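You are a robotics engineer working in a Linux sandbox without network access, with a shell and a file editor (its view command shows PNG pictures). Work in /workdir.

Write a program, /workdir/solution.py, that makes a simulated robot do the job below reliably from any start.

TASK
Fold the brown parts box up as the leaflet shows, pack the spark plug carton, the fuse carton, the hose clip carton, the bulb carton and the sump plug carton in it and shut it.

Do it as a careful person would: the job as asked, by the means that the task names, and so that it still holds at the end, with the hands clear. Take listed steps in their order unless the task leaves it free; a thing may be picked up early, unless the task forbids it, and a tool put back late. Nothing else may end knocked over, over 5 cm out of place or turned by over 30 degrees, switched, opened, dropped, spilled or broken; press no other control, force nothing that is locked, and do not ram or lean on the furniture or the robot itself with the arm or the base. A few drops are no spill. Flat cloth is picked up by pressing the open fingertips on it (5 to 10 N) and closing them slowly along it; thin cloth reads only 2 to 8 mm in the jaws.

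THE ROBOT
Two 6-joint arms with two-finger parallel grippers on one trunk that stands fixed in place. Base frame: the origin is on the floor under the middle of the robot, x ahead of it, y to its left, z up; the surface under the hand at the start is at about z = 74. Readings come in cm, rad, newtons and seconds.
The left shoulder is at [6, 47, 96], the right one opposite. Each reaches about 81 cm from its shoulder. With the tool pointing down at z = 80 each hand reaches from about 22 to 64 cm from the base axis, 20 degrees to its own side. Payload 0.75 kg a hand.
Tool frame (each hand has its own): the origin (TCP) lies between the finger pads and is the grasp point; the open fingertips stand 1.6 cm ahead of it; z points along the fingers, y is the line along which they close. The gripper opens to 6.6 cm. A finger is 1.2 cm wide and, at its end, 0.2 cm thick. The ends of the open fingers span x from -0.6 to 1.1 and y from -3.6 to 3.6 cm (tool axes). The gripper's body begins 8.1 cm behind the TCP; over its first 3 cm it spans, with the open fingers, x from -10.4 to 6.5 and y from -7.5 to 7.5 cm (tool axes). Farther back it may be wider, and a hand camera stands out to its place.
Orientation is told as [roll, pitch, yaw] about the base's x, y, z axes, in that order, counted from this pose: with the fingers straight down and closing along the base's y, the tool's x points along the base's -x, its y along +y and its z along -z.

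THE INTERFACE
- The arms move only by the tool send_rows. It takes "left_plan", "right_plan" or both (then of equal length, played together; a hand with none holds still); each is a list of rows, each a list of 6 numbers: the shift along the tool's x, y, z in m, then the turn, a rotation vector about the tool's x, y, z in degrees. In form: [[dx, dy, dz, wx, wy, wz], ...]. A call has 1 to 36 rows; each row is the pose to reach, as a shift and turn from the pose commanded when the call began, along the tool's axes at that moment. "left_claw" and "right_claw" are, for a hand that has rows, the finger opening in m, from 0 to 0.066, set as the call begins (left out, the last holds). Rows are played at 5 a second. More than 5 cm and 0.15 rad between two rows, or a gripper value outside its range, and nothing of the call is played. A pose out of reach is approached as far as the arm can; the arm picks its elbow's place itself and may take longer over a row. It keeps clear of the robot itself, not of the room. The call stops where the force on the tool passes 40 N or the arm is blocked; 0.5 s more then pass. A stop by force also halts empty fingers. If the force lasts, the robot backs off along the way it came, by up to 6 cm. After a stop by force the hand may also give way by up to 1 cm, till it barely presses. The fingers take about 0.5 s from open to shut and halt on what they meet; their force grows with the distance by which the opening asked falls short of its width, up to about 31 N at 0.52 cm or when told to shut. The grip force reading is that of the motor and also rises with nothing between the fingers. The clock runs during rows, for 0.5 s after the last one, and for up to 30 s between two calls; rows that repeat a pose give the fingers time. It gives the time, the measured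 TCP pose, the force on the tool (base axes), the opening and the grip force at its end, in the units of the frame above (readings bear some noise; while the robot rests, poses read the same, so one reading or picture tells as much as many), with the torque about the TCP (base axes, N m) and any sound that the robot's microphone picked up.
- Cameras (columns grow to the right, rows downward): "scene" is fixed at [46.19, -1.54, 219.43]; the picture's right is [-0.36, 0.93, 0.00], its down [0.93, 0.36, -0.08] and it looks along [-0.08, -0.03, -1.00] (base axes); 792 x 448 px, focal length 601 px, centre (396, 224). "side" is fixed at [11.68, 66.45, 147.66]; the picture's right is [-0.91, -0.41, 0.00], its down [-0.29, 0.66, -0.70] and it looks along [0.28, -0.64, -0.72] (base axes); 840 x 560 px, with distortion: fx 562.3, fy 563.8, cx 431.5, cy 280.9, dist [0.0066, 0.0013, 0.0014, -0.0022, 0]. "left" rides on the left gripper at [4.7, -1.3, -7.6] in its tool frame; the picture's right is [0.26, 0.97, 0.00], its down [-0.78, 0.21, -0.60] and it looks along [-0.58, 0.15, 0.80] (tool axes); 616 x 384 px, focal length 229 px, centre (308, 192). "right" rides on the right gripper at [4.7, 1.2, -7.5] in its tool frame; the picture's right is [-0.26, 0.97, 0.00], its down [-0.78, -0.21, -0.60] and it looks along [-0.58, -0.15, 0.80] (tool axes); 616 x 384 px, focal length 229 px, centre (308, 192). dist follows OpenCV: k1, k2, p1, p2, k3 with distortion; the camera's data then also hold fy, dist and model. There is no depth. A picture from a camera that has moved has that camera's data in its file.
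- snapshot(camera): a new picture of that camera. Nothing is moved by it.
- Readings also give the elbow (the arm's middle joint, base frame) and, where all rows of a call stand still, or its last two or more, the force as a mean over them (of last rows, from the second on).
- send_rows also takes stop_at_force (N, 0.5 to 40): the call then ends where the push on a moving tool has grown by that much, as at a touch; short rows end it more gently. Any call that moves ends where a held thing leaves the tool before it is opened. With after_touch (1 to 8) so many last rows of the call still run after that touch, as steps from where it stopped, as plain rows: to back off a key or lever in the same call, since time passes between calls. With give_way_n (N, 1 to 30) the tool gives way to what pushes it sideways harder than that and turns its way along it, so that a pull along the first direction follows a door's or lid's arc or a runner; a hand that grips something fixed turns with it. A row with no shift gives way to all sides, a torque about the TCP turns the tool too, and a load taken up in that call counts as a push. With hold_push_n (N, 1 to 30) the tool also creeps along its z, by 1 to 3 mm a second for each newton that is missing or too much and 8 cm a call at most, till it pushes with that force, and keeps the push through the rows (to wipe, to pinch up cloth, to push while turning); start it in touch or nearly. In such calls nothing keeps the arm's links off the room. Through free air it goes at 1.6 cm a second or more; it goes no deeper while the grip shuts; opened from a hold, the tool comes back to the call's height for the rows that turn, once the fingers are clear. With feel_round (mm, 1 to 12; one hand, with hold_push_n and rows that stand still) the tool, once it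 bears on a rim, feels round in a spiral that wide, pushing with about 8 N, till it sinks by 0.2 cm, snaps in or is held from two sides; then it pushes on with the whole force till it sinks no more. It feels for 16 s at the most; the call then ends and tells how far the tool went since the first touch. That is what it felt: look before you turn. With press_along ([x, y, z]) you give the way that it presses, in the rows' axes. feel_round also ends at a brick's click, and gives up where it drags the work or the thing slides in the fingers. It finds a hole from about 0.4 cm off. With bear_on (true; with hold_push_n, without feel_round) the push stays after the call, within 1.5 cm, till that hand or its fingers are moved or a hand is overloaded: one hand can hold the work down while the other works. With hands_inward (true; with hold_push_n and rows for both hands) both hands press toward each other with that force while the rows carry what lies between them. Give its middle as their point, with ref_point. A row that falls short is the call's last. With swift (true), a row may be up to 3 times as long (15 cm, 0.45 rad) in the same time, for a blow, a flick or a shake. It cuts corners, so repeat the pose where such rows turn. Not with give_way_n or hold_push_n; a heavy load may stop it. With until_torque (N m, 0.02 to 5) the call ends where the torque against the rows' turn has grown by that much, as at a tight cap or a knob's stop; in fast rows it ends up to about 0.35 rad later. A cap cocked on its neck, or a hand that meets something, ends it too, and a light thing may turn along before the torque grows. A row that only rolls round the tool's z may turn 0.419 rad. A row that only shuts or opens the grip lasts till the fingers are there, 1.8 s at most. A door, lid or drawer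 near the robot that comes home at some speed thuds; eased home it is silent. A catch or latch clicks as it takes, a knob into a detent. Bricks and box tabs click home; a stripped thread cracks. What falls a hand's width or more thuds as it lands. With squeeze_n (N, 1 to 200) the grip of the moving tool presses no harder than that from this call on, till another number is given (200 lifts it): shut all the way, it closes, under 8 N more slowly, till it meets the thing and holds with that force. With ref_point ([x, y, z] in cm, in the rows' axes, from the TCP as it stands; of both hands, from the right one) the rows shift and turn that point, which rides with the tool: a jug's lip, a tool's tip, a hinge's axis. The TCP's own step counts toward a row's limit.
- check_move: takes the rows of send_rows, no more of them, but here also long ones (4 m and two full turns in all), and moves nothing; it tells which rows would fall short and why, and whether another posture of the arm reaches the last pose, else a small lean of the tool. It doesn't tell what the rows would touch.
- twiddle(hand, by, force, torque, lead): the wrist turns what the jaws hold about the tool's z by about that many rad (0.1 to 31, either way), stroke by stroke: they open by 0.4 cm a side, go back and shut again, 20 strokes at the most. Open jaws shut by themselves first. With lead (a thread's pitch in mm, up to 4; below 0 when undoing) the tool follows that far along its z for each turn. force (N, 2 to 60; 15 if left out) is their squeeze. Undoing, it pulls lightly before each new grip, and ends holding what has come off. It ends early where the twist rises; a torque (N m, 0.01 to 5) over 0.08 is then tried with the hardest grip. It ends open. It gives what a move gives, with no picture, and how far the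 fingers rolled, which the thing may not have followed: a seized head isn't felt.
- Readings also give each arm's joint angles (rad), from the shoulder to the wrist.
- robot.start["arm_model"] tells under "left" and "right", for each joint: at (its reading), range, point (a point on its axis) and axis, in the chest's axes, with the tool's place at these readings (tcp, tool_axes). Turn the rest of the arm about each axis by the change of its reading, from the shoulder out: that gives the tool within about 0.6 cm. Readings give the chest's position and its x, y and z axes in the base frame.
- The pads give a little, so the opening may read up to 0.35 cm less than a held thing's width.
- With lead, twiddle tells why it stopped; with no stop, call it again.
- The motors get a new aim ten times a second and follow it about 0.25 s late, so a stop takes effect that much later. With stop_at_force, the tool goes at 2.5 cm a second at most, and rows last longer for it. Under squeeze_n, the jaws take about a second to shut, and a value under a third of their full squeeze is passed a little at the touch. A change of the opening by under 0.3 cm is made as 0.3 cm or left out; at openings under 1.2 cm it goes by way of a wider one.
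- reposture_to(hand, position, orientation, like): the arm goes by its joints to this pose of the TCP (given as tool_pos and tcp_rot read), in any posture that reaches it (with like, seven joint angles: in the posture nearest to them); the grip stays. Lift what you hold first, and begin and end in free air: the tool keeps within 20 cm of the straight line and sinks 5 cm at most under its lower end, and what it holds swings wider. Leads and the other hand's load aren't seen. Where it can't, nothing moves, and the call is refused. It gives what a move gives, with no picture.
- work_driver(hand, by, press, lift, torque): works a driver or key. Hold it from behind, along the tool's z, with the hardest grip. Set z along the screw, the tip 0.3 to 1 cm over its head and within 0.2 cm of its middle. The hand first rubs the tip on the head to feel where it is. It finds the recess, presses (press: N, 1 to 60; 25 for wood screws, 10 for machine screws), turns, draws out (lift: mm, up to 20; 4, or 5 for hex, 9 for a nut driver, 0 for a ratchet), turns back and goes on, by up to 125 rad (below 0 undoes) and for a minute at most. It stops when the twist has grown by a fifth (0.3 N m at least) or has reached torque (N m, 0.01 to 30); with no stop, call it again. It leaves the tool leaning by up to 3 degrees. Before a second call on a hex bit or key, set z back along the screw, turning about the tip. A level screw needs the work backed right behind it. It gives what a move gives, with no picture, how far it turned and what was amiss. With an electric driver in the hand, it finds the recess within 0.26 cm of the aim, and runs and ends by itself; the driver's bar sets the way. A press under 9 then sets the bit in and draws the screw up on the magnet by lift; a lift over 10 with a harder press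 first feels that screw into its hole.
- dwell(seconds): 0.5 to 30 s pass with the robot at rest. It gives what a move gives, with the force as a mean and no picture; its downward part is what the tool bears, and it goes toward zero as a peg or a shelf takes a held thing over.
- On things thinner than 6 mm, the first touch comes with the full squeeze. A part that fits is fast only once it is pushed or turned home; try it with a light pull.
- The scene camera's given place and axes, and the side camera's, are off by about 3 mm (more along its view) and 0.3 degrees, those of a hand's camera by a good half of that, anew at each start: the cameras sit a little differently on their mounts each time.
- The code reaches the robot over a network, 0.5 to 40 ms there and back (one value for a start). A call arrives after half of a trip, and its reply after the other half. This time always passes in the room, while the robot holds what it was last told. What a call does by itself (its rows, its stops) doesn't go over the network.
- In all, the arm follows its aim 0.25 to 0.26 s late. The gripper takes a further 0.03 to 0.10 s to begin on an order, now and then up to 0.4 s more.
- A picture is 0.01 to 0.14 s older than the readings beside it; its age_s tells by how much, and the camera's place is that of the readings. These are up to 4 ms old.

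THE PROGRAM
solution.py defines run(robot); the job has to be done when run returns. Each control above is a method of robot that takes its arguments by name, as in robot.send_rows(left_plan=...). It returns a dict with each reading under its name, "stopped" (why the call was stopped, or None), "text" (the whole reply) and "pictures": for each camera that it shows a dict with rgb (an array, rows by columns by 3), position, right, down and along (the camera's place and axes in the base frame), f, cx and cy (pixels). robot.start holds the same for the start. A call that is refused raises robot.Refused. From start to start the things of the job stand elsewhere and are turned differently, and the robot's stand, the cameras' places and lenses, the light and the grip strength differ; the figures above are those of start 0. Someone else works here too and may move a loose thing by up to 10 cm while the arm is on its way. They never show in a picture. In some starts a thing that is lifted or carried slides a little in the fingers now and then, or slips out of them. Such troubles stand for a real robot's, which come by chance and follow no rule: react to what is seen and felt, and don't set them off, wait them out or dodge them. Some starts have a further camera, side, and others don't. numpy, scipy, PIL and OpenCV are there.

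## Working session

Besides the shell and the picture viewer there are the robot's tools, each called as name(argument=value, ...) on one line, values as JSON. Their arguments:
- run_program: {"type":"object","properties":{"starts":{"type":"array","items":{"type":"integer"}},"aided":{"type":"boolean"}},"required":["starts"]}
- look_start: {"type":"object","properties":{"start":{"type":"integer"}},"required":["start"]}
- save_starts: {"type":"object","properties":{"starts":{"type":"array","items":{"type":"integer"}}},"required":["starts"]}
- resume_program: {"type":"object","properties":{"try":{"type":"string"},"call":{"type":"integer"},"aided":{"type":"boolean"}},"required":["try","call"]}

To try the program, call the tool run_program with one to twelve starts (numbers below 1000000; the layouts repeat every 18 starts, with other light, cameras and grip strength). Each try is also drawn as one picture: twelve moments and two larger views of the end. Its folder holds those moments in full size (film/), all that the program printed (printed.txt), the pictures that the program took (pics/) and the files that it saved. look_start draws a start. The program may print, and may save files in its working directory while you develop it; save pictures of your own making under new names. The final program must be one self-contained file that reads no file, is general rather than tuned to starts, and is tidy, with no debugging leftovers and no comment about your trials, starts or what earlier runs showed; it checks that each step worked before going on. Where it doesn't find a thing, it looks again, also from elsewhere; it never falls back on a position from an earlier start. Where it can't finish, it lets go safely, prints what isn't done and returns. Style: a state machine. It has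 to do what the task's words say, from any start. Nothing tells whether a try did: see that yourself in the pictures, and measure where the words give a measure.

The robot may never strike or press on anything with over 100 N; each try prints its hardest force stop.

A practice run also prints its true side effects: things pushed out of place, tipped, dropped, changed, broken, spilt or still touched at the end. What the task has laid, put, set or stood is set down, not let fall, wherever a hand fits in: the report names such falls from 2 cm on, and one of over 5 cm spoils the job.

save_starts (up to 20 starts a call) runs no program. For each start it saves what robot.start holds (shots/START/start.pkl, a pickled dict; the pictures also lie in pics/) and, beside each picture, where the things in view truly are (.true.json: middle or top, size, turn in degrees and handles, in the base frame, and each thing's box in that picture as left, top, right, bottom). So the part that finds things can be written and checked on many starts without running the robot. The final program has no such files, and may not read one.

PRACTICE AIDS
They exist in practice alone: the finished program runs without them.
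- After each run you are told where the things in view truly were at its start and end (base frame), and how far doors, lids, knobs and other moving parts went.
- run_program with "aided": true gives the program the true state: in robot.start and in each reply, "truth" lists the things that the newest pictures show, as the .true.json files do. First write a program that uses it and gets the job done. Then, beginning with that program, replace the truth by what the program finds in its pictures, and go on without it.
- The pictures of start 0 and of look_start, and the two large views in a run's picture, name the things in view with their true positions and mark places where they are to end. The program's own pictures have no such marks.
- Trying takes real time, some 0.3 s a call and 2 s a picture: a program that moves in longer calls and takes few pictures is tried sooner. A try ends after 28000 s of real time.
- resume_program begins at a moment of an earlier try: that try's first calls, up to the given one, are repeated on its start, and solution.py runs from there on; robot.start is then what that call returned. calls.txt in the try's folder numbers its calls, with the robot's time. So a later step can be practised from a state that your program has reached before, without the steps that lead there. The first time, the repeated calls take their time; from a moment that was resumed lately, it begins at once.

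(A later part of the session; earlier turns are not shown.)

run_program(starts=[0,1,2,3,4,5,6,7,8,9], aided=true)

```text
start 0: the program crashed; ended at 0 s after 0 calls; force stops 0; side effects: none; picture: runs/064_start0/film.png
truly, at the start (base frame, cm): brown parts box middle [35.1, 8.7, 74.1], turned -168.0 degrees; spark plug carton middle [30.4, 39.1, 75.1], turned -17.0 degrees; brown parts box inside top [35.2, 8.5, 74.3], turned -168.0 degrees; fuse carton middle [55.8, 24.0, 75.0], turned 50.0 degrees; hose clip carton middle [42.0, 37.2, 75.2], turned 148.0 degrees; bulb carton middle [53.6, -29.9, 75.1], turned -71.0 degrees; sump plug carton middle [38.5, -46.0, 75.1], turned -159.0 degrees; brown parts box wall top middle [32.4, 21.5, 74.1], turned to -0.0 degrees (shut 90.0, open 0.0); brown parts box front wall middle [33.0, 18.5, 74.1], turned to -0.0 degrees (shut 90.0, open 0.0); brown parts box inner wall middle [31.8, 24.3, 74.1], turned to -0.0 degrees (shut 90.0, open 0.0); brown parts box left front ear middle [45.6, 21.1, 74.1], turned to -0.0 degrees (shut 90.0, open 0.0); brown parts box right back ear middle [24.7, -3.8, 74.1], turned to 0.0 degrees (shut 90.0, open 0.0); brown parts box right lid wing middle [27.8, -13.3, 74.1], turned to 0.0 degrees (shut 90.0, open 0.0); brown parts box left side middle [47.7, 11.3, 74.1], turned to 0.0 degrees (shut 90.0, open 0.0); brown parts box back wall middle [37.2, -1.2, 74.1], turned to -0.0 degrees (shut 90.0, open 0.0); brown parts box lid middle [39.2, -10.5, 74.1], turned to -0.0 degrees (shut 90.0, open 0.0)
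truly, at the end (base frame, cm): brown parts box middle [35.1, 8.7, 74.1], turned -168.0 degrees; spark plug carton middle [30.4, 39.1, 75.1], turned -17.0 degrees; brown parts box inside top [35.2, 8.5, 74.3], turned -168.0 degrees; fuse carton middle [55.8, 24.0, 75.0], turned 50.0 degrees; hose clip carton middle [42.0, 37.2, 75.2], turned 148.0 degrees; bulb carton middle [53.6, -29.9, 75.1], turned -71.0 degrees; sump plug carton middle [38.5, -46.0, 75.1], turned -159.0 degrees; brown parts box wall top middle [32.4, 21.5, 74.1], turned to -0.0 degrees (shut 90.0, open 0.0); brown parts box front wall middle [33.0, 18.5, 74.1], turned to -0.0 degrees (shut 90.0, open 0.0); brown parts box inner wall middle [31.8, 24.3, 74.1], turned to -0.0 degrees (shut 90.0, open 0.0); brown parts box left front ear middle [45.6, 21.1, 74.1], turned to -0.0 degrees (shut 90.0, open 0.0); brown parts box right back ear middle [24.7, -3.8, 74.1], turned to 0.0 degrees (shut 90.0, open 0.0); brown parts box right lid wing middle [27.8, -13.3, 74.1], turned to 0.0 degrees (shut 90.0, open 0.0); brown parts box left side middle [47.7, 11.3, 74.1], turned to 0.0 degrees (shut 90.0, open 0.0); brown parts box back wall middle [37.2, -1.2, 74.1], turned to -0.0 degrees (shut 90.0, open 0.0); brown parts box lid middle [39.2, -10.5, 74.1], turned to -0.0 degrees (shut 90.0, open 0.0)
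truly, parts that move: brown parts box wall top turns from 90 (shut) to 0 (open) degrees: -0 at the start, -0 to -0 on the way, -0 at the end; brown parts box front wall turns from 90 (shut) to 0 (open) degrees: -0 at the start, -0 to -0 on the way, -0 at the end; brown parts box inner wall turns from 90 (shut) to 0 (open) degrees: -0 at the start, -0 to -0 on the way, -0 at the end; brown parts box left front ear turns from 90 (shut) to 0 (open) degrees: -0 at the start, -0 to -0 on the way, -0 at the end; brown parts box right back ear turns from 90 (shut) to 0 (open) degrees: 0 at the start, 0 to 0 on the way, 0 at the end; brown parts box right lid wing turns from 90 (shut) to 0 (open) degrees: 0 at the start, 0 to 0 on the way, 0 at the end; brown parts box left side turns from 90 (shut) to 0 (open) degrees: 0 at the start, 0 to 0 on the way, 0 at the end; brown parts box back wall turns from 90 (shut) to 0 (open) degrees: -0 at the start, -0 to -0 on the way, -0 at the end
Traceback (most recent call last):
  File "/workdir/dev/devjob.py", line 93, in run
    g.keep('end'); print('end @%d t=%.0f real %.0f cpu %.0f'%(g.robot.n,g.robot.clock,time.time()-t0,time.process_time()))
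    ~~~~~~^^^^^^^
  File "/workdir/dev/devjob.py", line 44, in keep
    pickle.dump((s.robot.n,tag,d),open('states.pkl','ab'))
    ~~~~~~~~~~~^^^^^^^^^^^^^^^^^^^^^^^^^^^^^^^^^^^^^^^^^^^
AttributeError: Can't get local object 'watched.<locals>.w'

start 1: the program crashed; ended at 0 s after 0 calls; force stops 0; side effects: none; picture: runs/064_start1/film.png
truly, at the start (base frame, cm): brown parts box middle [36.6, 5.7, 74.1], turned 161.0 degrees; spark plug carton middle [25.6, 29.8, 75.1], turned -7.0 degrees; brown parts box inside top [36.6, 5.5, 74.3], turned 161.0 degrees; fuse carton middle [59.8, 26.0, 75.0], turned 2.0 degrees; hose clip carton middle [41.5, 34.2, 75.2], turned -71.0 degrees; bulb carton middle [38.1, -35.9, 75.1], turned 110.0 degrees; sump plug carton middle [46.0, -34.4, 75.1], turned -59.0 degrees; brown parts box left lid wing middle [41.0, -17.0, 74.1], turned to 0.0 degrees (shut 90.0, open 0.0); brown parts box left back ear middle [45.4, -8.0, 74.1], turned to 0.0 degrees (shut 90.0, open 0.0); brown parts box lid middle [30.1, -12.8, 74.1], turned to -0.0 degrees (shut 90.0, open 0.0); brown parts box inner wall middle [41.9, 20.8, 74.1], turned to -0.0 degrees (shut 90.0, open 0.0); brown parts box back wall middle [33.3, -3.8, 74.1], turned to -0.0 degrees (shut 90.0, open 0.0); brown parts box wall top middle [41.0, 18.0, 74.1], turned to -0.0 degrees (shut 90.0, open 0.0); brown parts box lid flap middle [27.1, -21.4, 74.1], turned to 0.0 degrees (shut 90.0, open 0.0); brown parts box front wall middle [40.0, 15.2, 74.1], turned to -0.0 degrees (shut 90.0, open 0.0); brown parts box left side middle [48.7, 1.4, 74.1], turned to 0.0 degrees (shut 90.0, open 0.0)
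truly, at the end (base frame, cm): brown parts box middle [36.6, 5.7, 74.1], turned 161.0 degrees; spark plug carton middle [25.6, 29.8, 75.1], turned -7.0 degrees; brown parts box inside top [36.6, 5.5, 74.3], turned 161.0 degrees; fuse carton middle [59.8, 26.0, 75.0], turned 2.0 degrees; hose clip carton middle [41.5, 34.2, 75.2], turned -71.0 degrees; bulb carton middle [38.1, -35.9, 75.1], turned 110.0 degrees; sump plug carton middle [46.0, -34.4, 75.1], turned -59.0 degrees; brown parts box left lid wing middle [41.0, -17.0, 74.1], turned to 0.0 degrees (shut 90.0, open 0.0); brown parts box left back ear middle [45.4, -8.0, 74.1], turned to 0.0 degrees (shut 90.0, open 0.0); brown parts box lid middle [30.1, -12.8, 74.1], turned to -0.0 degrees (shut 90.0, open 0.0); brown parts box inner wall middle [41.9, 20.8, 74.1], turned to -0.0 degrees (shut 90.0, open 0.0); brown parts box back wall middle [33.3, -3.8, 74.1], turned to -0.0 degrees (shut 90.0, open 0.0); brown parts box wall top middle [41.0, 18.0, 74.1], turned to -0.0 degrees (shut 90.0, open 0.0); brown parts box lid flap middle [27.1, -21.4, 74.1], turned to 0.0 degrees (shut 90.0, open 0.0); brown parts box front wall middle [40.0, 15.2, 74.1], turned to -0.0 degrees (shut 90.0, open 0.0); brown parts box left side middle [48.7, 1.4, 74.1], turned to 0.0 degrees (shut 90.0, open 0.0)
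truly, parts that move: brown parts box left lid wing turns from 90 (shut) to 0 (open) degrees: 0 at the start, 0 to 0 on the way, 0 at the end; brown parts box left back ear turns from 90 (shut) to 0 (open) degrees: 0 at the start, 0 to 0 on the way, 0 at the end; brown parts box lid turns from 90 (shut) to 0 (open) degrees: -0 at the start, -0 to -0 on the way, -0 at the end; brown parts box inner wall turns from 90 (shut) to 0 (open) degrees: -0 at the start, -0 to -0 on the way, -0 at the end; brown parts box back wall turns from 90 (shut) to 0 (open) degrees: -0 at the start, -0 to -0 on the way, -0 at the end; brown parts box wall top turns from 90 (shut) to 0 (open) degrees: -0 at the start, -0 to -0 on the way, -0 at the end; brown parts box lid flap turns from 90 (shut) to 0 (open) degrees: 0 at the start, 0 to 0 on the way, 0 at the end; brown parts box front wall turns from 90 (shut) to 0 (open) degrees: -0 at the start, -0 to -0 on the way, -0 at the end
Traceback (most recent call last):
  File "/workdir/dev/devjob.py", line 93, in run
    g.keep('end'); print('end @%d t=%.0f real %.0f cpu %.0f'%(g.robot.n,g.robot.clock,time.time()-t0,time.process_time()))
    ~~~~~~^^^^^^^
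  File "/workdir/dev/devjob.py", line 44, in keep
    pickle.dump((s.robot.n,tag,d),open('states.pkl','ab'))
    ~~~~~~~~~~~^^^^^^^^^^^^^^^^^^^^^^^^^^^^^^^^^^^^^^^^^^^
AttributeError: Can't get local object 'watched.<locals>.w'

start 2: the program crashed; ended at 0 s after 0 calls; force stops 0; side effects: none; picture: runs/064_start2/film.png
truly, at the start (base frame, cm): brown parts box middle [41.0, 2.0, 74.1], turned 172.0 degrees; spark plug carton middle [27.0, 41.8, 75.1], turned 19.0 degrees; brown parts box inside top [40.9, 1.8, 74.3], turned 172.0 degrees; fuse carton middle [42.8, 44.6, 75.0], turned 35.0 degrees; hose clip carton middle [54.2, 31.7, 75.2], turned 151.0 degrees; bulb carton middle [44.2, -41.0, 75.1], turned -85.0 degrees; sump plug carton middle [33.6, -35.9, 75.1], turned 161.0 degrees; brown parts box back wall middle [39.5, -8.0, 74.1], turned to -0.0 degrees (shut 90.0, open 0.0); brown parts box right back ear middle [26.9, -6.1, 74.1], turned to 0.0 degrees (shut 90.0, open 0.0); brown parts box right side middle [28.3, 3.8, 74.1], turned to 0.0 degrees (shut 90.0, open 0.0); brown parts box lid middle [38.2, -17.5, 74.1], turned to -0.0 degrees (shut 90.0, open 0.0); brown parts box right lid wing middle [26.5, -16.1, 74.1], turned to 0.0 degrees (shut 90.0, open 0.0); brown parts box inner wall middle [43.3, 17.8, 74.1], turned to -0.0 degrees (shut 90.0, open 0.0); brown parts box right front ear middle [29.7, 13.7, 74.1], turned to -0.0 degrees (shut 90.0, open 0.0); brown parts box wall top middle [42.9, 14.9, 74.1], turned to -0.0 degrees (shut 90.0, open 0.0); brown parts box left back ear middle [52.2, -9.8, 74.1], turned to 0.0 degrees (shut 90.0, open 0.0)
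truly, at the end (base frame, cm): brown parts box middle [41.0, 2.0, 74.1], turned 172.0 degrees; spark plug carton middle [27.0, 41.8, 75.1], turned 19.0 degrees; brown parts box inside top [40.9, 1.8, 74.3], turned 172.0 degrees; fuse carton middle [42.8, 44.6, 75.0], turned 35.0 degrees; hose clip carton middle [54.2, 31.7, 75.2], turned 151.0 degrees; bulb carton middle [44.2, -41.0, 75.1], turned -85.0 degrees; sump plug carton middle [33.6, -35.9, 75.1], turned 161.0 degrees; brown parts box back wall middle [39.5, -8.0, 74.1], turned to -0.0 degrees (shut 90.0, open 0.0); brown parts box right back ear middle [26.9, -6.1, 74.1], turned to 0.0 degrees (shut 90.0, open 0.0); brown parts box right side middle [28.3, 3.8, 74.1], turned to 0.0 degrees (shut 90.0, open 0.0); brown parts box lid middle [38.2, -17.5, 74.1], turned to -0.0 degrees (shut 90.0, open 0.0); brown parts box right lid wing middle [26.5, -16.1, 74.1], turned to 0.0 degrees (shut 90.0, open 0.0); brown parts box inner wall middle [43.3, 17.8, 74.1], turned to -0.0 degrees (shut 90.0, open 0.0); brown parts box right front ear middle [29.7, 13.7, 74.1], turned to -0.0 degrees (shut 90.0, open 0.0); brown parts box wall top middle [42.9, 14.9, 74.1], turned to -0.0 degrees (shut 90.0, open 0.0); brown parts box left back ear middle [52.2, -9.8, 74.1], turned to 0.0 degrees (shut 90.0, open 0.0)
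truly, parts that move: brown parts box back wall turns from 90 (shut) to 0 (open) degrees: -0 at the start, -0 to -0 on the way, -0 at the end; brown parts box right back ear turns from 90 (shut) to 0 (open) degrees: 0 at the start, 0 to 0 on the way, 0 at the end; brown parts box right side turns from 90 (shut) to 0 (open) degrees: 0 at the start, 0 to 0 on the way, 0 at the end; brown parts box lid turns from 90 (shut) to 0 (open) degrees: -0 at the start, -0 to -0 on the way, -0 at the end; brown parts box right lid wing turns from 90 (shut) to 0 (open) degrees: 0 at the start, 0 to 0 on the way, 0 at the end; brown parts box inner wall turns from 90 (shut) to 0 (open) degrees: -0 at the start, -0 to -0 on the way, -0 at the end; brown parts box right front ear turns from 90 (shut) to 0 (open) degrees: -0 at the start, -0 to -0 on the way, -0 at the end; brown parts box wall top turns from 90 (shut) to 0 (open) degrees: -0 at the start, -0 to -0 on the way, -0 at the end
Traceback (most recent call last):
  File "/workdir/dev/devjob.py", line 93, in run
    g.keep('end'); print('end @%d t=%.0f real %.0f cpu %.0f'%(g.robot.n,g.robot.clock,time.time()-t0,time.process_time()))
    ~~~~~~^^^^^^^
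  File "/workdir/dev/devjob.py", line 44, in keep
    pickle.dump((s.robot.n,tag,d),open('states.pkl','ab'))
    ~~~~~~~~~~~^^^^^^^^^^^^^^^^^^^^^^^^^^^^^^^^^^^^^^^^^^^
AttributeError: Can't get local object 'watched.<locals>.w'

start 3: the program crashed; ended at 0 s after 0 calls; force stops 0; side effects: none; picture: runs/064_start3/film.png
truly, at the start (base frame, cm): brown parts box middle [38.7, 0.5, 74.1], turned 162.0 degrees; spark plug carton middle [49.2, 24.2, 75.1], turned -124.0 degrees; brown parts box inside top [38.7, 0.4, 74.3], turned 162.0 degrees; fuse carton middle [40.1, 28.9, 75.0], turned -97.0 degrees; hose clip carton middle [33.0, 26.3, 75.2], turned -98.0 degrees; bulb carton middle [30.3, -42.7, 75.1], turned -70.0 degrees; sump plug carton middle [49.6, -41.0, 75.1], turned -22.0 degrees; brown parts box lid middle [32.6, -18.1, 74.1], turned to -0.0 degrees (shut 90.0, open 0.0); brown parts box left lid wing middle [43.6, -22.1, 74.1], turned to 0.0 degrees (shut 90.0, open 0.0); brown parts box back wall middle [35.6, -9.0, 74.1], turned to -0.0 degrees (shut 90.0, open 0.0); brown parts box left back ear middle [47.7, -13.0, 74.1], turned to 0.0 degrees (shut 90.0, open 0.0); brown parts box lid flap middle [29.7, -26.7, 74.1], turned to 0.0 degrees (shut 90.0, open 0.0); brown parts box inner wall middle [43.8, 15.7, 74.1], turned to -0.0 degrees (shut 90.0, open 0.0); brown parts box wall top middle [42.9, 12.9, 74.1], turned to -0.0 degrees (shut 90.0, open 0.0); brown parts box right front ear middle [29.7, 14.1, 74.1], turned to -0.0 degrees (shut 90.0, open 0.0); brown parts box front wall middle [41.9, 10.1, 74.1], turned to -0.0 degrees (shut 90.0, open 0.0)
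truly, at the end (base frame, cm): brown parts box middle [38.7, 0.5, 74.1], turned 162.0 degrees; spark plug carton middle [49.2, 24.2, 75.1], turned -124.0 degrees; brown parts box inside top [38.7, 0.4, 74.3], turned 162.0 degrees; fuse carton middle [40.1, 28.9, 75.0], turned -97.0 degrees; hose clip carton middle [33.0, 26.3, 75.2], turned -98.0 degrees; bulb carton middle [30.3, -42.7, 75.1], turned -70.0 degrees; sump plug carton middle [49.6, -41.0, 75.1], turned -22.0 degrees; brown parts box lid middle [32.6, -18.1, 74.1], turned to -0.0 degrees (shut 90.0, open 0.0); brown parts box left lid wing middle [43.6, -22.1, 74.1], turned to 0.0 degrees (shut 90.0, open 0.0); brown parts box back wall middle [35.6, -9.0, 74.1], turned to -0.0 degrees (shut 90.0, open 0.0); brown parts box left back ear middle [47.7, -13.0, 74.1], turned to 0.0 degrees (shut 90.0, open 0.0); brown parts box lid flap middle [29.7, -26.7, 74.1], turned to 0.0 degrees (shut 90.0, open 0.0); brown parts box inner wall middle [43.8, 15.7, 74.1], turned to -0.0 degrees (shut 90.0, open 0.0); brown parts box wall top middle [42.9, 12.9, 74.1], turned to -0.0 degrees (shut 90.0, open 0.0); brown parts box right front ear middle [29.7, 14.1, 74.1], turned to -0.0 degrees (shut 90.0, open 0.0); brown parts box front wall middle [41.9, 10.1, 74.1], turned to -0.0 degrees (shut 90.0, open 0.0)
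truly, parts that move: brown parts box lid turns from 90 (shut) to 0 (open) degrees: -0 at the start, -0 to -0 on the way, -0 at the end; brown parts box left lid wing turns from 90 (shut) to 0 (open) degrees: 0 at the start, 0 to 0 on the way, 0 at the end; brown parts box back wall turns from 90 (shut) to 0 (open) degrees: -0 at the start, -0 to -0 on the way, -0 at the end; brown parts box left back ear turns from 90 (shut) to 0 (open) degrees: 0 at the start, 0 to 0 on the way, 0 at the end; brown parts box lid flap turns from 90 (shut) to 0 (open) degrees: 0 at the start, 0 to 0 on the way, 0 at the end; brown parts box inner wall turns from 90 (shut) to 0 (open) degrees: -0 at the start, -0 to -0 on the way, -0 at the end; brown parts box wall top turns from 90 (shut) to 0 (open) degrees: -0 at the start, -0 to -0 on the way, -0 at the end; brown parts box right front ear turns from 90 (shut) to 0 (open) degrees: -0 at the start, -0 to -0 on the way, -0 at the end
Traceback (most recent call last):
  File "/workdir/dev/devjob.py", line 93, in run
    g.keep('end'); print('end @%d t=%.0f real %.0f cpu %.0f'%(g.robot.n,g.robot.clock,time.time()-t0,time.process_time()))
    ~~~~~~^^^^^^^
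  File "/workdir/dev/devjob.py", line 44, in keep
    pickle.dump((s.robot.n,tag,d),open('states.pkl','ab'))
    ~~~~~~~~~~~^^^^^^^^^^^^^^^^^^^^^^^^^^^^^^^^^^^^^^^^^^^
AttributeError: Can't get local object 'watched.<locals>.w'

start 4: the program crashed; ended at 0 s after 0 calls; force stops 0; side effects: none; picture: runs/064_start4/film.png
truly, at the start (base frame, cm): brown parts box middle [35.8, 2.8, 74.1], turned 173.0 degrees; spark plug carton middle [38.2, 27.9, 75.1], turned 137.0 degrees; brown parts box inside top [35.8, 2.7, 74.3], turned 173.0 degrees; fuse carton middle [26.9, 43.8, 75.0], turned -16.0 degrees; hose clip carton middle [61.6, 23.2, 75.2], turned -3.0 degrees; bulb carton middle [24.4, -45.3, 75.1], turned -106.0 degrees; sump plug carton middle [42.6, -40.3, 75.1], turned -117.0 degrees; brown parts box front wall middle [37.1, 12.8, 74.1], turned to -0.0 degrees (shut 90.0, open 0.0); brown parts box wall top middle [37.5, 15.8, 74.1], turned to -0.0 degrees (shut 90.0, open 0.0); brown parts box back wall middle [34.5, -7.2, 74.1], turned to -0.0 degrees (shut 90.0, open 0.0); brown parts box lid middle [33.3, -16.6, 74.1], turned to 0.0 degrees (shut 90.0, open 0.0); brown parts box inner wall middle [37.9, 18.7, 74.1], turned to -0.0 degrees (shut 90.0, open 0.0); brown parts box right front ear middle [24.4, 14.4, 74.1], turned to -0.0 degrees (shut 90.0, open 0.0); brown parts box right side middle [23.1, 4.5, 74.1], turned to 0.0 degrees (shut 90.0, open 0.0); brown parts box right lid wing middle [21.6, -15.4, 74.1], turned to 0.0 degrees (shut 90.0, open 0.0); brown parts box right back ear middle [21.8, -5.4, 74.1], turned to 0.0 degrees (shut 90.0, open 0.0)
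truly, at the end (base frame, cm): brown parts box middle [35.8, 2.8, 74.1], turned 173.0 degrees; spark plug carton middle [38.2, 27.9, 75.1], turned 137.0 degrees; brown parts box inside top [35.8, 2.7, 74.3], turned 173.0 degrees; fuse carton middle [26.9, 43.8, 75.0], turned -16.0 degrees; hose clip carton middle [61.6, 23.2, 75.2], turned -3.0 degrees; bulb carton middle [24.4, -45.3, 75.1], turned -106.0 degrees; sump plug carton middle [42.6, -40.3, 75.1], turned -117.0 degrees; brown parts box front wall middle [37.1, 12.8, 74.1], turned to -0.0 degrees (shut 90.0, open 0.0); brown parts box wall top middle [37.5, 15.8, 74.1], turned to -0.0 degrees (shut 90.0, open 0.0); brown parts box back wall middle [34.5, -7.2, 74.1], turned to -0.0 degrees (shut 90.0, open 0.0); brown parts box lid middle [33.3, -16.6, 74.1], turned to 0.0 degrees (shut 90.0, open 0.0); brown parts box inner wall middle [37.9, 18.7, 74.1], turned to -0.0 degrees (shut 90.0, open 0.0); brown parts box right front ear middle [24.4, 14.4, 74.1], turned to -0.0 degrees (shut 90.0, open 0.0); brown parts box right side middle [23.1, 4.5, 74.1], turned to 0.0 degrees (shut 90.0, open 0.0); brown parts box right lid wing middle [21.6, -15.4, 74.1], turned to 0.0 degrees (shut 90.0, open 0.0); brown parts box right back ear middle [21.8, -5.4, 74.1], turned to 0.0 degrees (shut 90.0, open 0.0)
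truly, parts that move: brown parts box front wall turns from 90 (shut) to 0 (open) degrees: -0 at the start, -0 to -0 on the way, -0 at the end; brown parts box wall top turns from 90 (shut) to 0 (open) degrees: -0 at the start, -0 to -0 on the way, -0 at the end; brown parts box back wall turns from 90 (shut) to 0 (open) degrees: -0 at the start, -0 to -0 on the way, -0 at the end; brown parts box lid turns from 90 (shut) to 0 (open) degrees: 0 at the start, 0 to 0 on the way, 0 at the end; brown parts box inner wall turns from 90 (shut) to 0 (open) degrees: -0 at the start, -0 to -0 on the way, -0 at the end; brown parts box right front ear turns from 90 (shut) to 0 (open) degrees: -0 at the start, -0 to -0 on the way, -0 at the end; brown parts box right side turns from 90 (shut) to 0 (open) degrees: 0 at the start, 0 to 0 on the way, 0 at the end; brown parts box right lid wing turns from 90 (shut) to 0 (open) degrees: 0 at the start, 0 to 0 on the way, 0 at the end
Traceback (most recent call last):
  File "/workdir/dev/devjob.py", line 93, in run
    g.keep('end'); print('end @%d t=%.0f real %.0f cpu %.0f'%(g.robot.n,g.robot.clock,time.time()-t0,time.process_time()))
    ~~~~~~^^^^^^^
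  File "/workdir/dev/devjob.py", line 44, in keep
    pickle.dump((s.robot.n,tag,d),open('states.pkl','ab'))
    ~~~~~~~~~~~^^^^^^^^^^^^^^^^^^^^^^^^^^^^^^^^^^^^^^^^^^^
AttributeError: Can't get local object 'watched.<locals>.w'

start 5: the program crashed; ended at 0 s after 0 calls; force stops 0; side effects: none; picture: runs/064_start5/film.png
truly, at the start (base frame, cm): brown parts box middle [39.3, 6.6, 74.1], turned -175.0 degrees; spark plug carton middle [40.0, 37.6, 75.1], turned 147.0 degrees; brown parts box inside top [39.3, 6.5, 74.3], turned -175.0 degrees; fuse carton middle [55.1, 26.3, 75.0], turned 48.0 degrees; hose clip carton middle [64.6, 38.0, 75.2], turned 20.0 degrees; bulb carton middle [40.2, -46.6, 75.1], turned 89.0 degrees; sump plug carton middle [41.6, -30.3, 75.1], turned 137.0 degrees; brown parts box inner wall middle [37.8, 22.6, 74.1], turned to -0.0 degrees (shut 90.0, open 0.0); brown parts box right lid wing middle [29.5, -14.3, 74.1], turned to 0.0 degrees (shut 90.0, open 0.0); brown parts box right back ear middle [27.5, -4.5, 74.1], turned to 0.0 degrees (shut 90.0, open 0.0); brown parts box back wall middle [40.2, -3.4, 74.1], turned to -0.0 degrees (shut 90.0, open 0.0); brown parts box lid middle [41.1, -12.9, 74.1], turned to -0.0 degrees (shut 90.0, open 0.0); brown parts box wall top middle [38.0, 19.6, 74.1], turned to -0.0 degrees (shut 90.0, open 0.0); brown parts box left front ear middle [51.1, 17.8, 74.1], turned to -0.0 degrees (shut 90.0, open 0.0); brown parts box front wall middle [38.3, 16.7, 74.1], turned to -0.0 degrees (shut 90.0, open 0.0); brown parts box lid flap middle [42.0, -22.0, 74.1], turned to 0.0 degrees (shut 90.0, open 0.0)
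truly, at the end (base frame, cm): brown parts box middle [39.3, 6.6, 74.1], turned -175.0 degrees; spark plug carton middle [40.0, 37.6, 75.1], turned 147.0 degrees; brown parts box inside top [39.3, 6.5, 74.3], turned -175.0 degrees; fuse carton middle [55.1, 26.3, 75.0], turned 48.0 degrees; hose clip carton middle [64.6, 38.0, 75.2], turned 20.0 degrees; bulb carton middle [40.2, -46.6, 75.1], turned 89.0 degrees; sump plug carton middle [41.6, -30.3, 75.1], turned 137.0 degrees; brown parts box inner wall middle [37.8, 22.6, 74.1], turned to -0.0 degrees (shut 90.0, open 0.0); brown parts box right lid wing middle [29.5, -14.3, 74.1], turned to 0.0 degrees (shut 90.0, open 0.0); brown parts box right back ear middle [27.5, -4.5, 74.1], turned to 0.0 degrees (shut 90.0, open 0.0); brown parts box back wall middle [40.2, -3.4, 74.1], turned to -0.0 degrees (shut 90.0, open 0.0); brown parts box lid middle [41.1, -12.9, 74.1], turned to -0.0 degrees (shut 90.0, open 0.0); brown parts box wall top middle [38.0, 19.6, 74.1], turned to -0.0 degrees (shut 90.0, open 0.0); brown parts box left front ear middle [51.1, 17.8, 74.1], turned to -0.0 degrees (shut 90.0, open 0.0); brown parts box front wall middle [38.3, 16.7, 74.1], turned to -0.0 degrees (shut 90.0, open 0.0); brown parts box lid flap middle [42.0, -22.0, 74.1], turned to 0.0 degrees (shut 90.0, open 0.0)
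truly, parts that move: brown parts box inner wall turns from 90 (shut) to 0 (open) degrees: -0 at the start, -0 to -0 on the way, -0 at the end; brown parts box right lid wing turns from 90 (shut) to 0 (open) degrees: 0 at the start, 0 to 0 on the way, 0 at the end; brown parts box right back ear turns from 90 (shut) to 0 (open) degrees: 0 at the start, 0 to 0 on the way, 0 at the end; brown parts box back wall turns from 90 (shut) to 0 (open) degrees: -0 at the start, -0 to -0 on the way, -0 at the end; brown parts box lid turns from 90 (shut) to 0 (open) degrees: -0 at the start, -0 to -0 on the way, -0 at the end; brown parts box wall top turns from 90 (shut) to 0 (open) degrees: -0 at the start, -0 to -0 on the way, -0 at the end; brown parts box left front ear turns from 90 (shut) to 0 (open) degrees: -0 at the start, -0 to -0 on the way, -0 at the end; brown parts box front wall turns from 90 (shut) to 0 (open) degrees: -0 at the start, -0 to -0 on the way, -0 at the end
Traceback (most recent call last):
  File "/workdir/dev/devjob.py", line 93, in run
    g.keep('end'); print('end @%d t=%.0f real %.0f cpu %.0f'%(g.robot.n,g.robot.clock,time.time()-t0,time.process_time()))
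    ~~~~~~^^^^^^^
  File "/workdir/dev/devjob.py", line 44, in keep
    pickle.dump((s.robot.n,tag,d),open('states.pkl','ab'))
    ~~~~~~~~~~~^^^^^^^^^^^^^^^^^^^^^^^^^^^^^^^^^^^^^^^^^^^
AttributeError: Can't get local object 'watched.<locals>.w'

start 6: the program crashed; ended at 0 s after 0 calls; force stops 0; side effects: none; picture: runs/064_start6/film.png
truly, at the start (base frame, cm): brown parts box middle [39.1, -0.9, 74.1], turned 173.0 degrees; spark plug carton middle [25.5, 30.7, 75.1], turned 137.0 degrees; brown parts box inside top [39.1, -1.1, 74.3], turned 173.0 degrees; fuse carton middle [38.6, 34.5, 75.0], turned -114.0 degrees; hose clip carton middle [53.6, 25.1, 75.2], turned -91.0 degrees; bulb carton middle [57.8, -42.9, 75.1], turned 179.0 degrees; sump plug carton middle [23.9, -59.7, 75.1], turned 19.0 degrees; brown parts box front wall middle [40.4, 9.1, 74.1], turned to -0.0 degrees (shut 90.0, open 0.0); brown parts box right front ear middle [27.7, 10.6, 74.1], turned to -0.0 degrees (shut 90.0, open 0.0); brown parts box wall top middle [40.7, 12.0, 74.1], turned to -0.0 degrees (shut 90.0, open 0.0); brown parts box lid middle [36.6, -20.4, 74.1], turned to -0.0 degrees (shut 90.0, open 0.0); brown parts box inner wall middle [41.1, 15.0, 74.1], turned to -0.0 degrees (shut 90.0, open 0.0); brown parts box left lid wing middle [48.2, -22.2, 74.1], turned to 0.0 degrees (shut 90.0, open 0.0); brown parts box right side middle [26.4, 0.7, 74.1], turned to 0.0 degrees (shut 90.0, open 0.0); brown parts box lid flap middle [35.5, -29.4, 74.1], turned to 0.0 degrees (shut 90.0, open 0.0); brown parts box back wall middle [37.8, -10.9, 74.1], turned to -0.0 degrees (shut 90.0, open 0.0)
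truly, at the end (base frame, cm): brown parts box middle [39.1, -0.9, 74.1], turned 173.0 degrees; spark plug carton middle [25.5, 30.7, 75.1], turned 137.0 degrees; brown parts box inside top [39.1, -1.1, 74.3], turned 173.0 degrees; fuse carton middle [38.6, 34.5, 75.0], turned -114.0 degrees; hose clip carton middle [53.6, 25.1, 75.2], turned -91.0 degrees; bulb carton middle [57.8, -42.9, 75.1], turned 179.0 degrees; sump plug carton middle [23.9, -59.7, 75.1], turned 19.0 degrees; brown parts box front wall middle [40.4, 9.1, 74.1], turned to -0.0 degrees (shut 90.0, open 0.0); brown parts box right front ear middle [27.7, 10.6, 74.1], turned to -0.0 degrees (shut 90.0, open 0.0); brown parts box wall top middle [40.7, 12.0, 74.1], turned to -0.0 degrees (shut 90.0, open 0.0); brown parts box lid middle [36.6, -20.4, 74.1], turned to -0.0 degrees (shut 90.0, open 0.0); brown parts box inner wall middle [41.1, 15.0, 74.1], turned to -0.0 degrees (shut 90.0, open 0.0); brown parts box left lid wing middle [48.2, -22.2, 74.1], turned to 0.0 degrees (shut 90.0, open 0.0); brown parts box right side middle [26.4, 0.7, 74.1], turned to 0.0 degrees (shut 90.0, open 0.0); brown parts box lid flap middle [35.5, -29.4, 74.1], turned to 0.0 degrees (shut 90.0, open 0.0); brown parts box back wall middle [37.8, -10.9, 74.1], turned to -0.0 degrees (shut 90.0, open 0.0)
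truly, parts that move: brown parts box front wall turns from 90 (shut) to 0 (open) degrees: -0 at the start, -0 to -0 on the way, -0 at the end; brown parts box right front ear turns from 90 (shut) to 0 (open) degrees: -0 at the start, -0 to -0 on the way, -0 at the end; brown parts box wall top turns from 90 (shut) to 0 (open) degrees: -0 at the start, -0 to -0 on the way, -0 at the end; brown parts box lid turns from 90 (shut) to 0 (open) degrees: -0 at the start, -0 to -0 on the way, -0 at the end; brown parts box inner wall turns from 90 (shut) to 0 (open) degrees: -0 at the start, -0 to -0 on the way, -0 at the end; brown parts box left lid wing turns from 90 (shut) to 0 (open) degrees: 0 at the start, 0 to 0 on the way, 0 at the end; brown parts box right side turns from 90 (shut) to 0 (open) degrees: 0 at the start, 0 to 0 on the way, 0 at the end; brown parts box lid flap turns from 90 (shut) to 0 (open) degrees: 0 at the start, 0 to 0 on the way, 0 at the end
Traceback (most recent call last):
  File "/workdir/dev/devjob.py", line 93, in run
    g.keep('end'); print('end @%d t=%.0f real %.0f cpu %.0f'%(g.robot.n,g.robot.clock,time.time()-t0,time.process_time()))
    ~~~~~~^^^^^^^
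  File "/workdir/dev/devjob.py", line 44, in keep
    pickle.dump((s.robot.n,tag,d),open('states.pkl','ab'))
    ~~~~~~~~~~~^^^^^^^^^^^^^^^^^^^^^^^^^^^^^^^^^^^^^^^^^^^
AttributeError: Can't get local object 'watched.<locals>.w'

start 7: the program crashed; ended at 0 s after 0 calls; force stops 0; side effects: none; picture: runs/064_start7/film.png
truly, at the start (base frame, cm): brown parts box middle [44.1, -9.6, 74.1], turned 27.0 degrees; spark plug carton middle [49.1, 45.0, 75.1], turned 159.0 degrees; brown parts box inside top [44.0, -9.5, 74.3], turned 27.0 degrees; fuse carton middle [33.7, 30.1, 75.0], turned -106.0 degrees; hose clip carton middle [59.2, 26.5, 75.2], turned -25.0 degrees; bulb carton middle [26.6, -30.2, 75.1], turned -145.0 degrees; sump plug carton middle [45.2, -35.9, 75.1], turned 61.0 degrees; brown parts box left front ear middle [37.2, -24.4, 74.1], turned to -0.0 degrees (shut 90.0, open 0.0); brown parts box left side middle [32.7, -15.5, 74.1], turned to 0.0 degrees (shut 90.0, open 0.0); brown parts box front wall middle [48.6, -18.6, 74.1], turned to -0.0 degrees (shut 90.0, open 0.0); brown parts box wall top middle [50.0, -21.3, 74.1], turned to -0.0 degrees (shut 90.0, open 0.0); brown parts box inner wall middle [51.3, -23.9, 74.1], turned to -0.0 degrees (shut 90.0, open 0.0); brown parts box left back ear middle [28.1, -6.5, 74.1], turned to 0.0 degrees (shut 90.0, open 0.0); brown parts box lid flap middle [31.0, 16.0, 74.1], turned to 0.0 degrees (shut 90.0, open 0.0); brown parts box left lid wing middle [24.6, 2.8, 74.1], turned to 0.0 degrees (shut 90.0, open 0.0); brown parts box lid middle [35.2, 7.9, 74.1], turned to 0.0 degrees (shut 90.0, open 0.0)
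truly, at the end (base frame, cm): brown parts box middle [44.1, -9.6, 74.1], turned 27.0 degrees; spark plug carton middle [49.1, 45.0, 75.1], turned 159.0 degrees; brown parts box inside top [44.0, -9.5, 74.3], turned 27.0 degrees; fuse carton middle [33.7, 30.1, 75.0], turned -106.0 degrees; hose clip carton middle [59.2, 26.5, 75.2], turned -25.0 degrees; bulb carton middle [26.6, -30.2, 75.1], turned -145.0 degrees; sump plug carton middle [45.2, -35.9, 75.1], turned 61.0 degrees; brown parts box left front ear middle [37.2, -24.4, 74.1], turned to -0.0 degrees (shut 90.0, open 0.0); brown parts box left side middle [32.7, -15.5, 74.1], turned to 0.0 degrees (shut 90.0, open 0.0); brown parts box front wall middle [48.6, -18.6, 74.1], turned to -0.0 degrees (shut 90.0, open 0.0); brown parts box wall top middle [50.0, -21.3, 74.1], turned to -0.0 degrees (shut 90.0, open 0.0); brown parts box inner wall middle [51.3, -23.9, 74.1], turned to -0.0 degrees (shut 90.0, open 0.0); brown parts box left back ear middle [28.1, -6.5, 74.1], turned to 0.0 degrees (shut 90.0, open 0.0); brown parts box lid flap middle [31.0, 16.0, 74.1], turned to 0.0 degrees (shut 90.0, open 0.0); brown parts box left lid wing middle [24.6, 2.8, 74.1], turned to 0.0 degrees (shut 90.0, open 0.0); brown parts box lid middle [35.2, 7.9, 74.1], turned to 0.0 degrees (shut 90.0, open 0.0)
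truly, parts that move: brown parts box left front ear turns from 90 (shut) to 0 (open) degrees: -0 at the start, -0 to -0 on the way, -0 at the end; brown parts box left side turns from 90 (shut) to 0 (open) degrees: 0 at the start, 0 to 0 on the way, 0 at the end; brown parts box front wall turns from 90 (shut) to 0 (open) degrees: -0 at the start, -0 to -0 on the way, -0 at the end; brown parts box wall top turns from 90 (shut) to 0 (open) degrees: -0 at the start, -0 to -0 on the way, -0 at the end; brown parts box inner wall turns from 90 (shut) to 0 (open) degrees: -0 at the start, -0 to -0 on the way, -0 at the end; brown parts box left back ear turns from 90 (shut) to 0 (open) degrees: 0 at the start, 0 to 0 on the way, 0 at the end; brown parts box lid flap turns from 90 (shut) to 0 (open) degrees: 0 at the start, 0 to 0 on the way, 0 at the end; brown parts box left lid wing turns from 90 (shut) to 0 (open) degrees: 0 at the start, 0 to 0 on the way, 0 at the end
Traceback (most recent call last):
  File "/workdir/dev/devjob.py", line 93, in run
    g.keep('end'); print('end @%d t=%.0f real %.0f cpu %.0f'%(g.robot.n,g.robot.clock,time.time()-t0,time.process_time()))
    ~~~~~~^^^^^^^
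  File "/workdir/dev/devjob.py", line 44, in keep
    pickle.dump((s.robot.n,tag,d),open('states.pkl','ab'))
    ~~~~~~~~~~~^^^^^^^^^^^^^^^^^^^^^^^^^^^^^^^^^^^^^^^^^^^
AttributeError: Can't get local object 'watched.<locals>.w'

start 8: the program crashed; ended at 0 s after 0 calls; force stops 0; side effects: none; picture: runs/064_start8/film.png
truly, at the start (base frame, cm): brown parts box middle [38.9, 14.3, 74.1], turned 171.0 degrees; spark plug carton middle [32.0, 49.0, 75.1], turned 36.0 degrees; brown parts box inside top [38.9, 14.2, 74.3], turned 171.0 degrees; fuse carton middle [56.1, 45.9, 75.0], turned 164.0 degrees; hose clip carton middle [43.1, 39.2, 75.2], turned -160.0 degrees; bulb carton middle [38.5, -49.3, 75.1], turned 134.0 degrees; sump plug carton middle [50.5, -32.3, 75.1], turned -40.0 degrees; brown parts box inner wall middle [41.5, 30.1, 74.1], turned to -0.0 degrees (shut 90.0, open 0.0); brown parts box right front ear middle [27.9, 26.3, 74.1], turned to -0.0 degrees (shut 90.0, open 0.0); brown parts box wall top middle [41.0, 27.2, 74.1], turned to -0.0 degrees (shut 90.0, open 0.0); brown parts box front wall middle [40.5, 24.3, 74.1], turned to -0.0 degrees (shut 90.0, open 0.0); brown parts box right lid wing middle [24.1, -3.5, 74.1], turned to 0.0 degrees (shut 90.0, open 0.0); brown parts box lid middle [35.7, -5.1, 74.1], turned to 0.0 degrees (shut 90.0, open 0.0); brown parts box right back ear middle [24.6, 6.5, 74.1], turned to 0.0 degrees (shut 90.0, open 0.0); brown parts box back wall middle [37.3, 4.4, 74.1], turned to -0.0 degrees (shut 90.0, open 0.0); brown parts box right side middle [26.2, 16.4, 74.1], turned to 0.0 degrees (shut 90.0, open 0.0)
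truly, at the end (base frame, cm): brown parts box middle [38.9, 14.3, 74.1], turned 171.0 degrees; spark plug carton middle [32.0, 49.0, 75.1], turned 36.0 degrees; brown parts box inside top [38.9, 14.2, 74.3], turned 171.0 degrees; fuse carton middle [56.1, 45.9, 75.0], turned 164.0 degrees; hose clip carton middle [43.1, 39.2, 75.2], turned -160.0 degrees; bulb carton middle [38.5, -49.3, 75.1], turned 134.0 degrees; sump plug carton middle [50.5, -32.3, 75.1], turned -40.0 degrees; brown parts box inner wall middle [41.5, 30.1, 74.1], turned to -0.0 degrees (shut 90.0, open 0.0); brown parts box right front ear middle [27.9, 26.3, 74.1], turned to -0.0 degrees (shut 90.0, open 0.0); brown parts box wall top middle [41.0, 27.2, 74.1], turned to -0.0 degrees (shut 90.0, open 0.0); brown parts box front wall middle [40.5, 24.3, 74.1], turned to -0.0 degrees (shut 90.0, open 0.0); brown parts box right lid wing middle [24.1, -3.5, 74.1], turned to 0.0 degrees (shut 90.0, open 0.0); brown parts box lid middle [35.7, -5.1, 74.1], turned to 0.0 degrees (shut 90.0, open 0.0); brown parts box right back ear middle [24.6, 6.5, 74.1], turned to 0.0 degrees (shut 90.0, open 0.0); brown parts box back wall middle [37.3, 4.4, 74.1], turned to -0.0 degrees (shut 90.0, open 0.0); brown parts box right side middle [26.2, 16.4, 74.1], turned to 0.0 degrees (shut 90.0, open 0.0)
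truly, parts that move: brown parts box inner wall turns from 90 (shut) to 0 (open) degrees: -0 at the start, -0 to -0 on the way, -0 at the end; brown parts box right front ear turns from 90 (shut) to 0 (open) degrees: -0 at the start, -0 to -0 on the way, -0 at the end; brown parts box wall top turns from 90 (shut) to 0 (open) degrees: -0 at the start, -0 to -0 on the way, -0 at the end; brown parts box front wall turns from 90 (shut) to 0 (open) degrees: -0 at the start, -0 to -0 on the way, -0 at the end; brown parts box right lid wing turns from 90 (shut) to 0 (open) degrees: 0 at the start, 0 to 0 on the way, 0 at the end; brown parts box lid turns from 90 (shut) to 0 (open) degrees: 0 at the start, 0 to 0 on the way, 0 at the end; brown parts box right back ear turns from 90 (shut) to 0 (open) degrees: 0 at the start, 0 to 0 on the way, 0 at the end; brown parts box back wall turns from 90 (shut) to 0 (open) degrees: -0 at the start, -0 to -0 on the way, -0 at the end
Traceback (most recent call last):
  File "/workdir/dev/devjob.py", line 93, in run
    g.keep('end'); print('end @%d t=%.0f real %.0f cpu %.0f'%(g.robot.n,g.robot.clock,time.time()-t0,time.process_time()))
    ~~~~~~^^^^^^^
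  File "/workdir/dev/devjob.py", line 44, in keep
    pickle.dump((s.robot.n,tag,d),open('states.pkl','ab'))
    ~~~~~~~~~~~^^^^^^^^^^^^^^^^^^^^^^^^^^^^^^^^^^^^^^^^^^^
AttributeError: Can't get local object 'watched.<locals>.w'

start 9: the program crashed; ended at 0 s after 0 calls; force stops 0; side effects: none; picture: runs/064_start9/film.png
truly, at the start (base frame, cm): brown parts box middle [43.3, 3.7, 74.1], turned 171.0 degrees; spark plug carton middle [26.3, 44.3, 75.1], turned 0.0 degrees; brown parts box inside top [43.3, 3.6, 74.3], turned 171.0 degrees; fuse carton middle [36.9, 43.5, 75.0], turned 117.0 degrees; hose clip carton middle [42.2, 33.8, 75.2], turned 141.0 degrees; bulb carton middle [50.1, -31.8, 75.1], turned 116.0 degrees; sump plug carton middle [65.7, -33.5, 75.1], turned 178.0 degrees; brown parts box right back ear middle [29.2, -4.3, 74.1], turned to 0.0 degrees (shut 90.0, open 0.0); brown parts box right front ear middle [32.1, 15.5, 74.1], turned to -0.0 degrees (shut 90.0, open 0.0); brown parts box right lid wing middle [28.8, -14.3, 74.1], turned to 0.0 degrees (shut 90.0, open 0.0); brown parts box right side middle [30.6, 5.6, 74.1], turned to 0.0 degrees (shut 90.0, open 0.0); brown parts box inner wall middle [45.7, 19.6, 74.1], turned to -0.0 degrees (shut 90.0, open 0.0); brown parts box wall top middle [45.3, 16.6, 74.1], turned to -0.0 degrees (shut 90.0, open 0.0); brown parts box back wall middle [41.8, -6.2, 74.1], turned to -0.0 degrees (shut 90.0, open 0.0); brown parts box front wall middle [44.8, 13.7, 74.1], turned to -0.0 degrees (shut 90.0, open 0.0); brown parts box lid middle [40.4, -15.7, 74.1], turned to -0.0 degrees (shut 90.0, open 0.0)
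truly, at the end (base frame, cm): brown parts box middle [43.3, 3.7, 74.1], turned 171.0 degrees; spark plug carton middle [26.3, 44.3, 75.1], turned 0.0 degrees; brown parts box inside top [43.3, 3.6, 74.3], turned 171.0 degrees; fuse carton middle [36.9, 43.5, 75.0], turned 117.0 degrees; hose clip carton middle [42.2, 33.8, 75.2], turned 141.0 degrees; bulb carton middle [50.1, -31.8, 75.1], turned 116.0 degrees; sump plug carton middle [65.7, -33.5, 75.1], turned 178.0 degrees; brown parts box right back ear middle [29.2, -4.3, 74.1], turned to 0.0 degrees (shut 90.0, open 0.0); brown parts box right front ear middle [32.1, 15.5, 74.1], turned to -0.0 degrees (shut 90.0, open 0.0); brown parts box right lid wing middle [28.8, -14.3, 74.1], turned to 0.0 degrees (shut 90.0, open 0.0); brown parts box right side middle [30.6, 5.6, 74.1], turned to 0.0 degrees (shut 90.0, open 0.0); brown parts box inner wall middle [45.7, 19.6, 74.1], turned to -0.0 degrees (shut 90.0, open 0.0); brown parts box wall top middle [45.3, 16.6, 74.1], turned to -0.0 degrees (shut 90.0, open 0.0); brown parts box back wall middle [41.8, -6.2, 74.1], turned to -0.0 degrees (shut 90.0, open 0.0); brown parts box front wall middle [44.8, 13.7, 74.1], turned to -0.0 degrees (shut 90.0, open 0.0); brown parts box lid middle [40.4, -15.7, 74.1], turned to -0.0 degrees (shut 90.0, open 0.0)
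truly, parts that move: brown parts box right back ear turns from 90 (shut) to 0 (open) degrees: 0 at the start, 0 to 0 on the way, 0 at the end; brown parts box right front ear turns from 90 (shut) to 0 (open) degrees: -0 at the start, -0 to -0 on the way, -0 at the end; brown parts box right lid wing turns from 90 (shut) to 0 (open) degrees: 0 at the start, 0 to 0 on the way, 0 at the end; brown parts box right side turns from 90 (shut) to 0 (open) degrees: 0 at the start, 0 to 0 on the way, 0 at the end; brown parts box inner wall turns from 90 (shut) to 0 (open) degrees: -0 at the start, -0 to -0 on the way, -0 at the end; brown parts box wall top turns from 90 (shut) to 0 (open) degrees: -0 at the start, -0 to -0 on the way, -0 at the end; brown parts box back wall turns from 90 (shut) to 0 (open) degrees: -0 at the start, -0 to -0 on the way, -0 at the end; brown parts box front wall turns from 90 (shut) to 0 (open) degrees: -0 at the start, -0 to -0 on the way, -0 at the end
Traceback (most recent call last):
  File "/workdir/dev/devjob.py", line 93, in run
    g.keep('end'); print('end @%d t=%.0f real %.0f cpu %.0f'%(g.robot.n,g.robot.clock,time.time()-t0,time.process_time()))
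    ~~~~~~^^^^^^^
  File "/workdir/dev/devjob.py", line 44, in keep
    pickle.dump((s.robot.n,tag,d),open('states.pkl','ab'))
    ~~~~~~~~~~~^^^^^^^^^^^^^^^^^^^^^^^^^^^^^^^^^^^^^^^^^^^
AttributeError: Can't get local object 'watched.<locals>.w'
```

```bash
cd /workdir/runs; for d in $(ls -d 06[4-9]_* 07[0-3]_*); do echo "== $d"; grep -h "Could not\|Not done\|heard\|force on\|blocked\|Error\|^end\|The box is" $d/out.txt | cut -c1-170; done
```

```text
== 064_start0
AttributeError: Can't get local object 'watched.<locals>.w'
== 064_start1
AttributeError: Can't get local object 'watched.<locals>.w'
== 064_start2
AttributeError: Can't get local object 'watched.<locals>.w'
== 064_start3
AttributeError: Can't get local object 'watched.<locals>.w'
== 064_start4
AttributeError: Can't get local object 'watched.<locals>.w'
== 064_start5
AttributeError: Can't get local object 'watched.<locals>.w'
== 064_start6
AttributeError: Can't get local object 'watched.<locals>.w'
== 064_start7
AttributeError: Can't get local object 'watched.<locals>.w'
== 064_start8
AttributeError: Can't get local object 'watched.<locals>.w'
== 064_start9
AttributeError: Can't get local object 'watched.<locals>.w'ls: cannot access '07[0-3]_*': No such file or directory
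```

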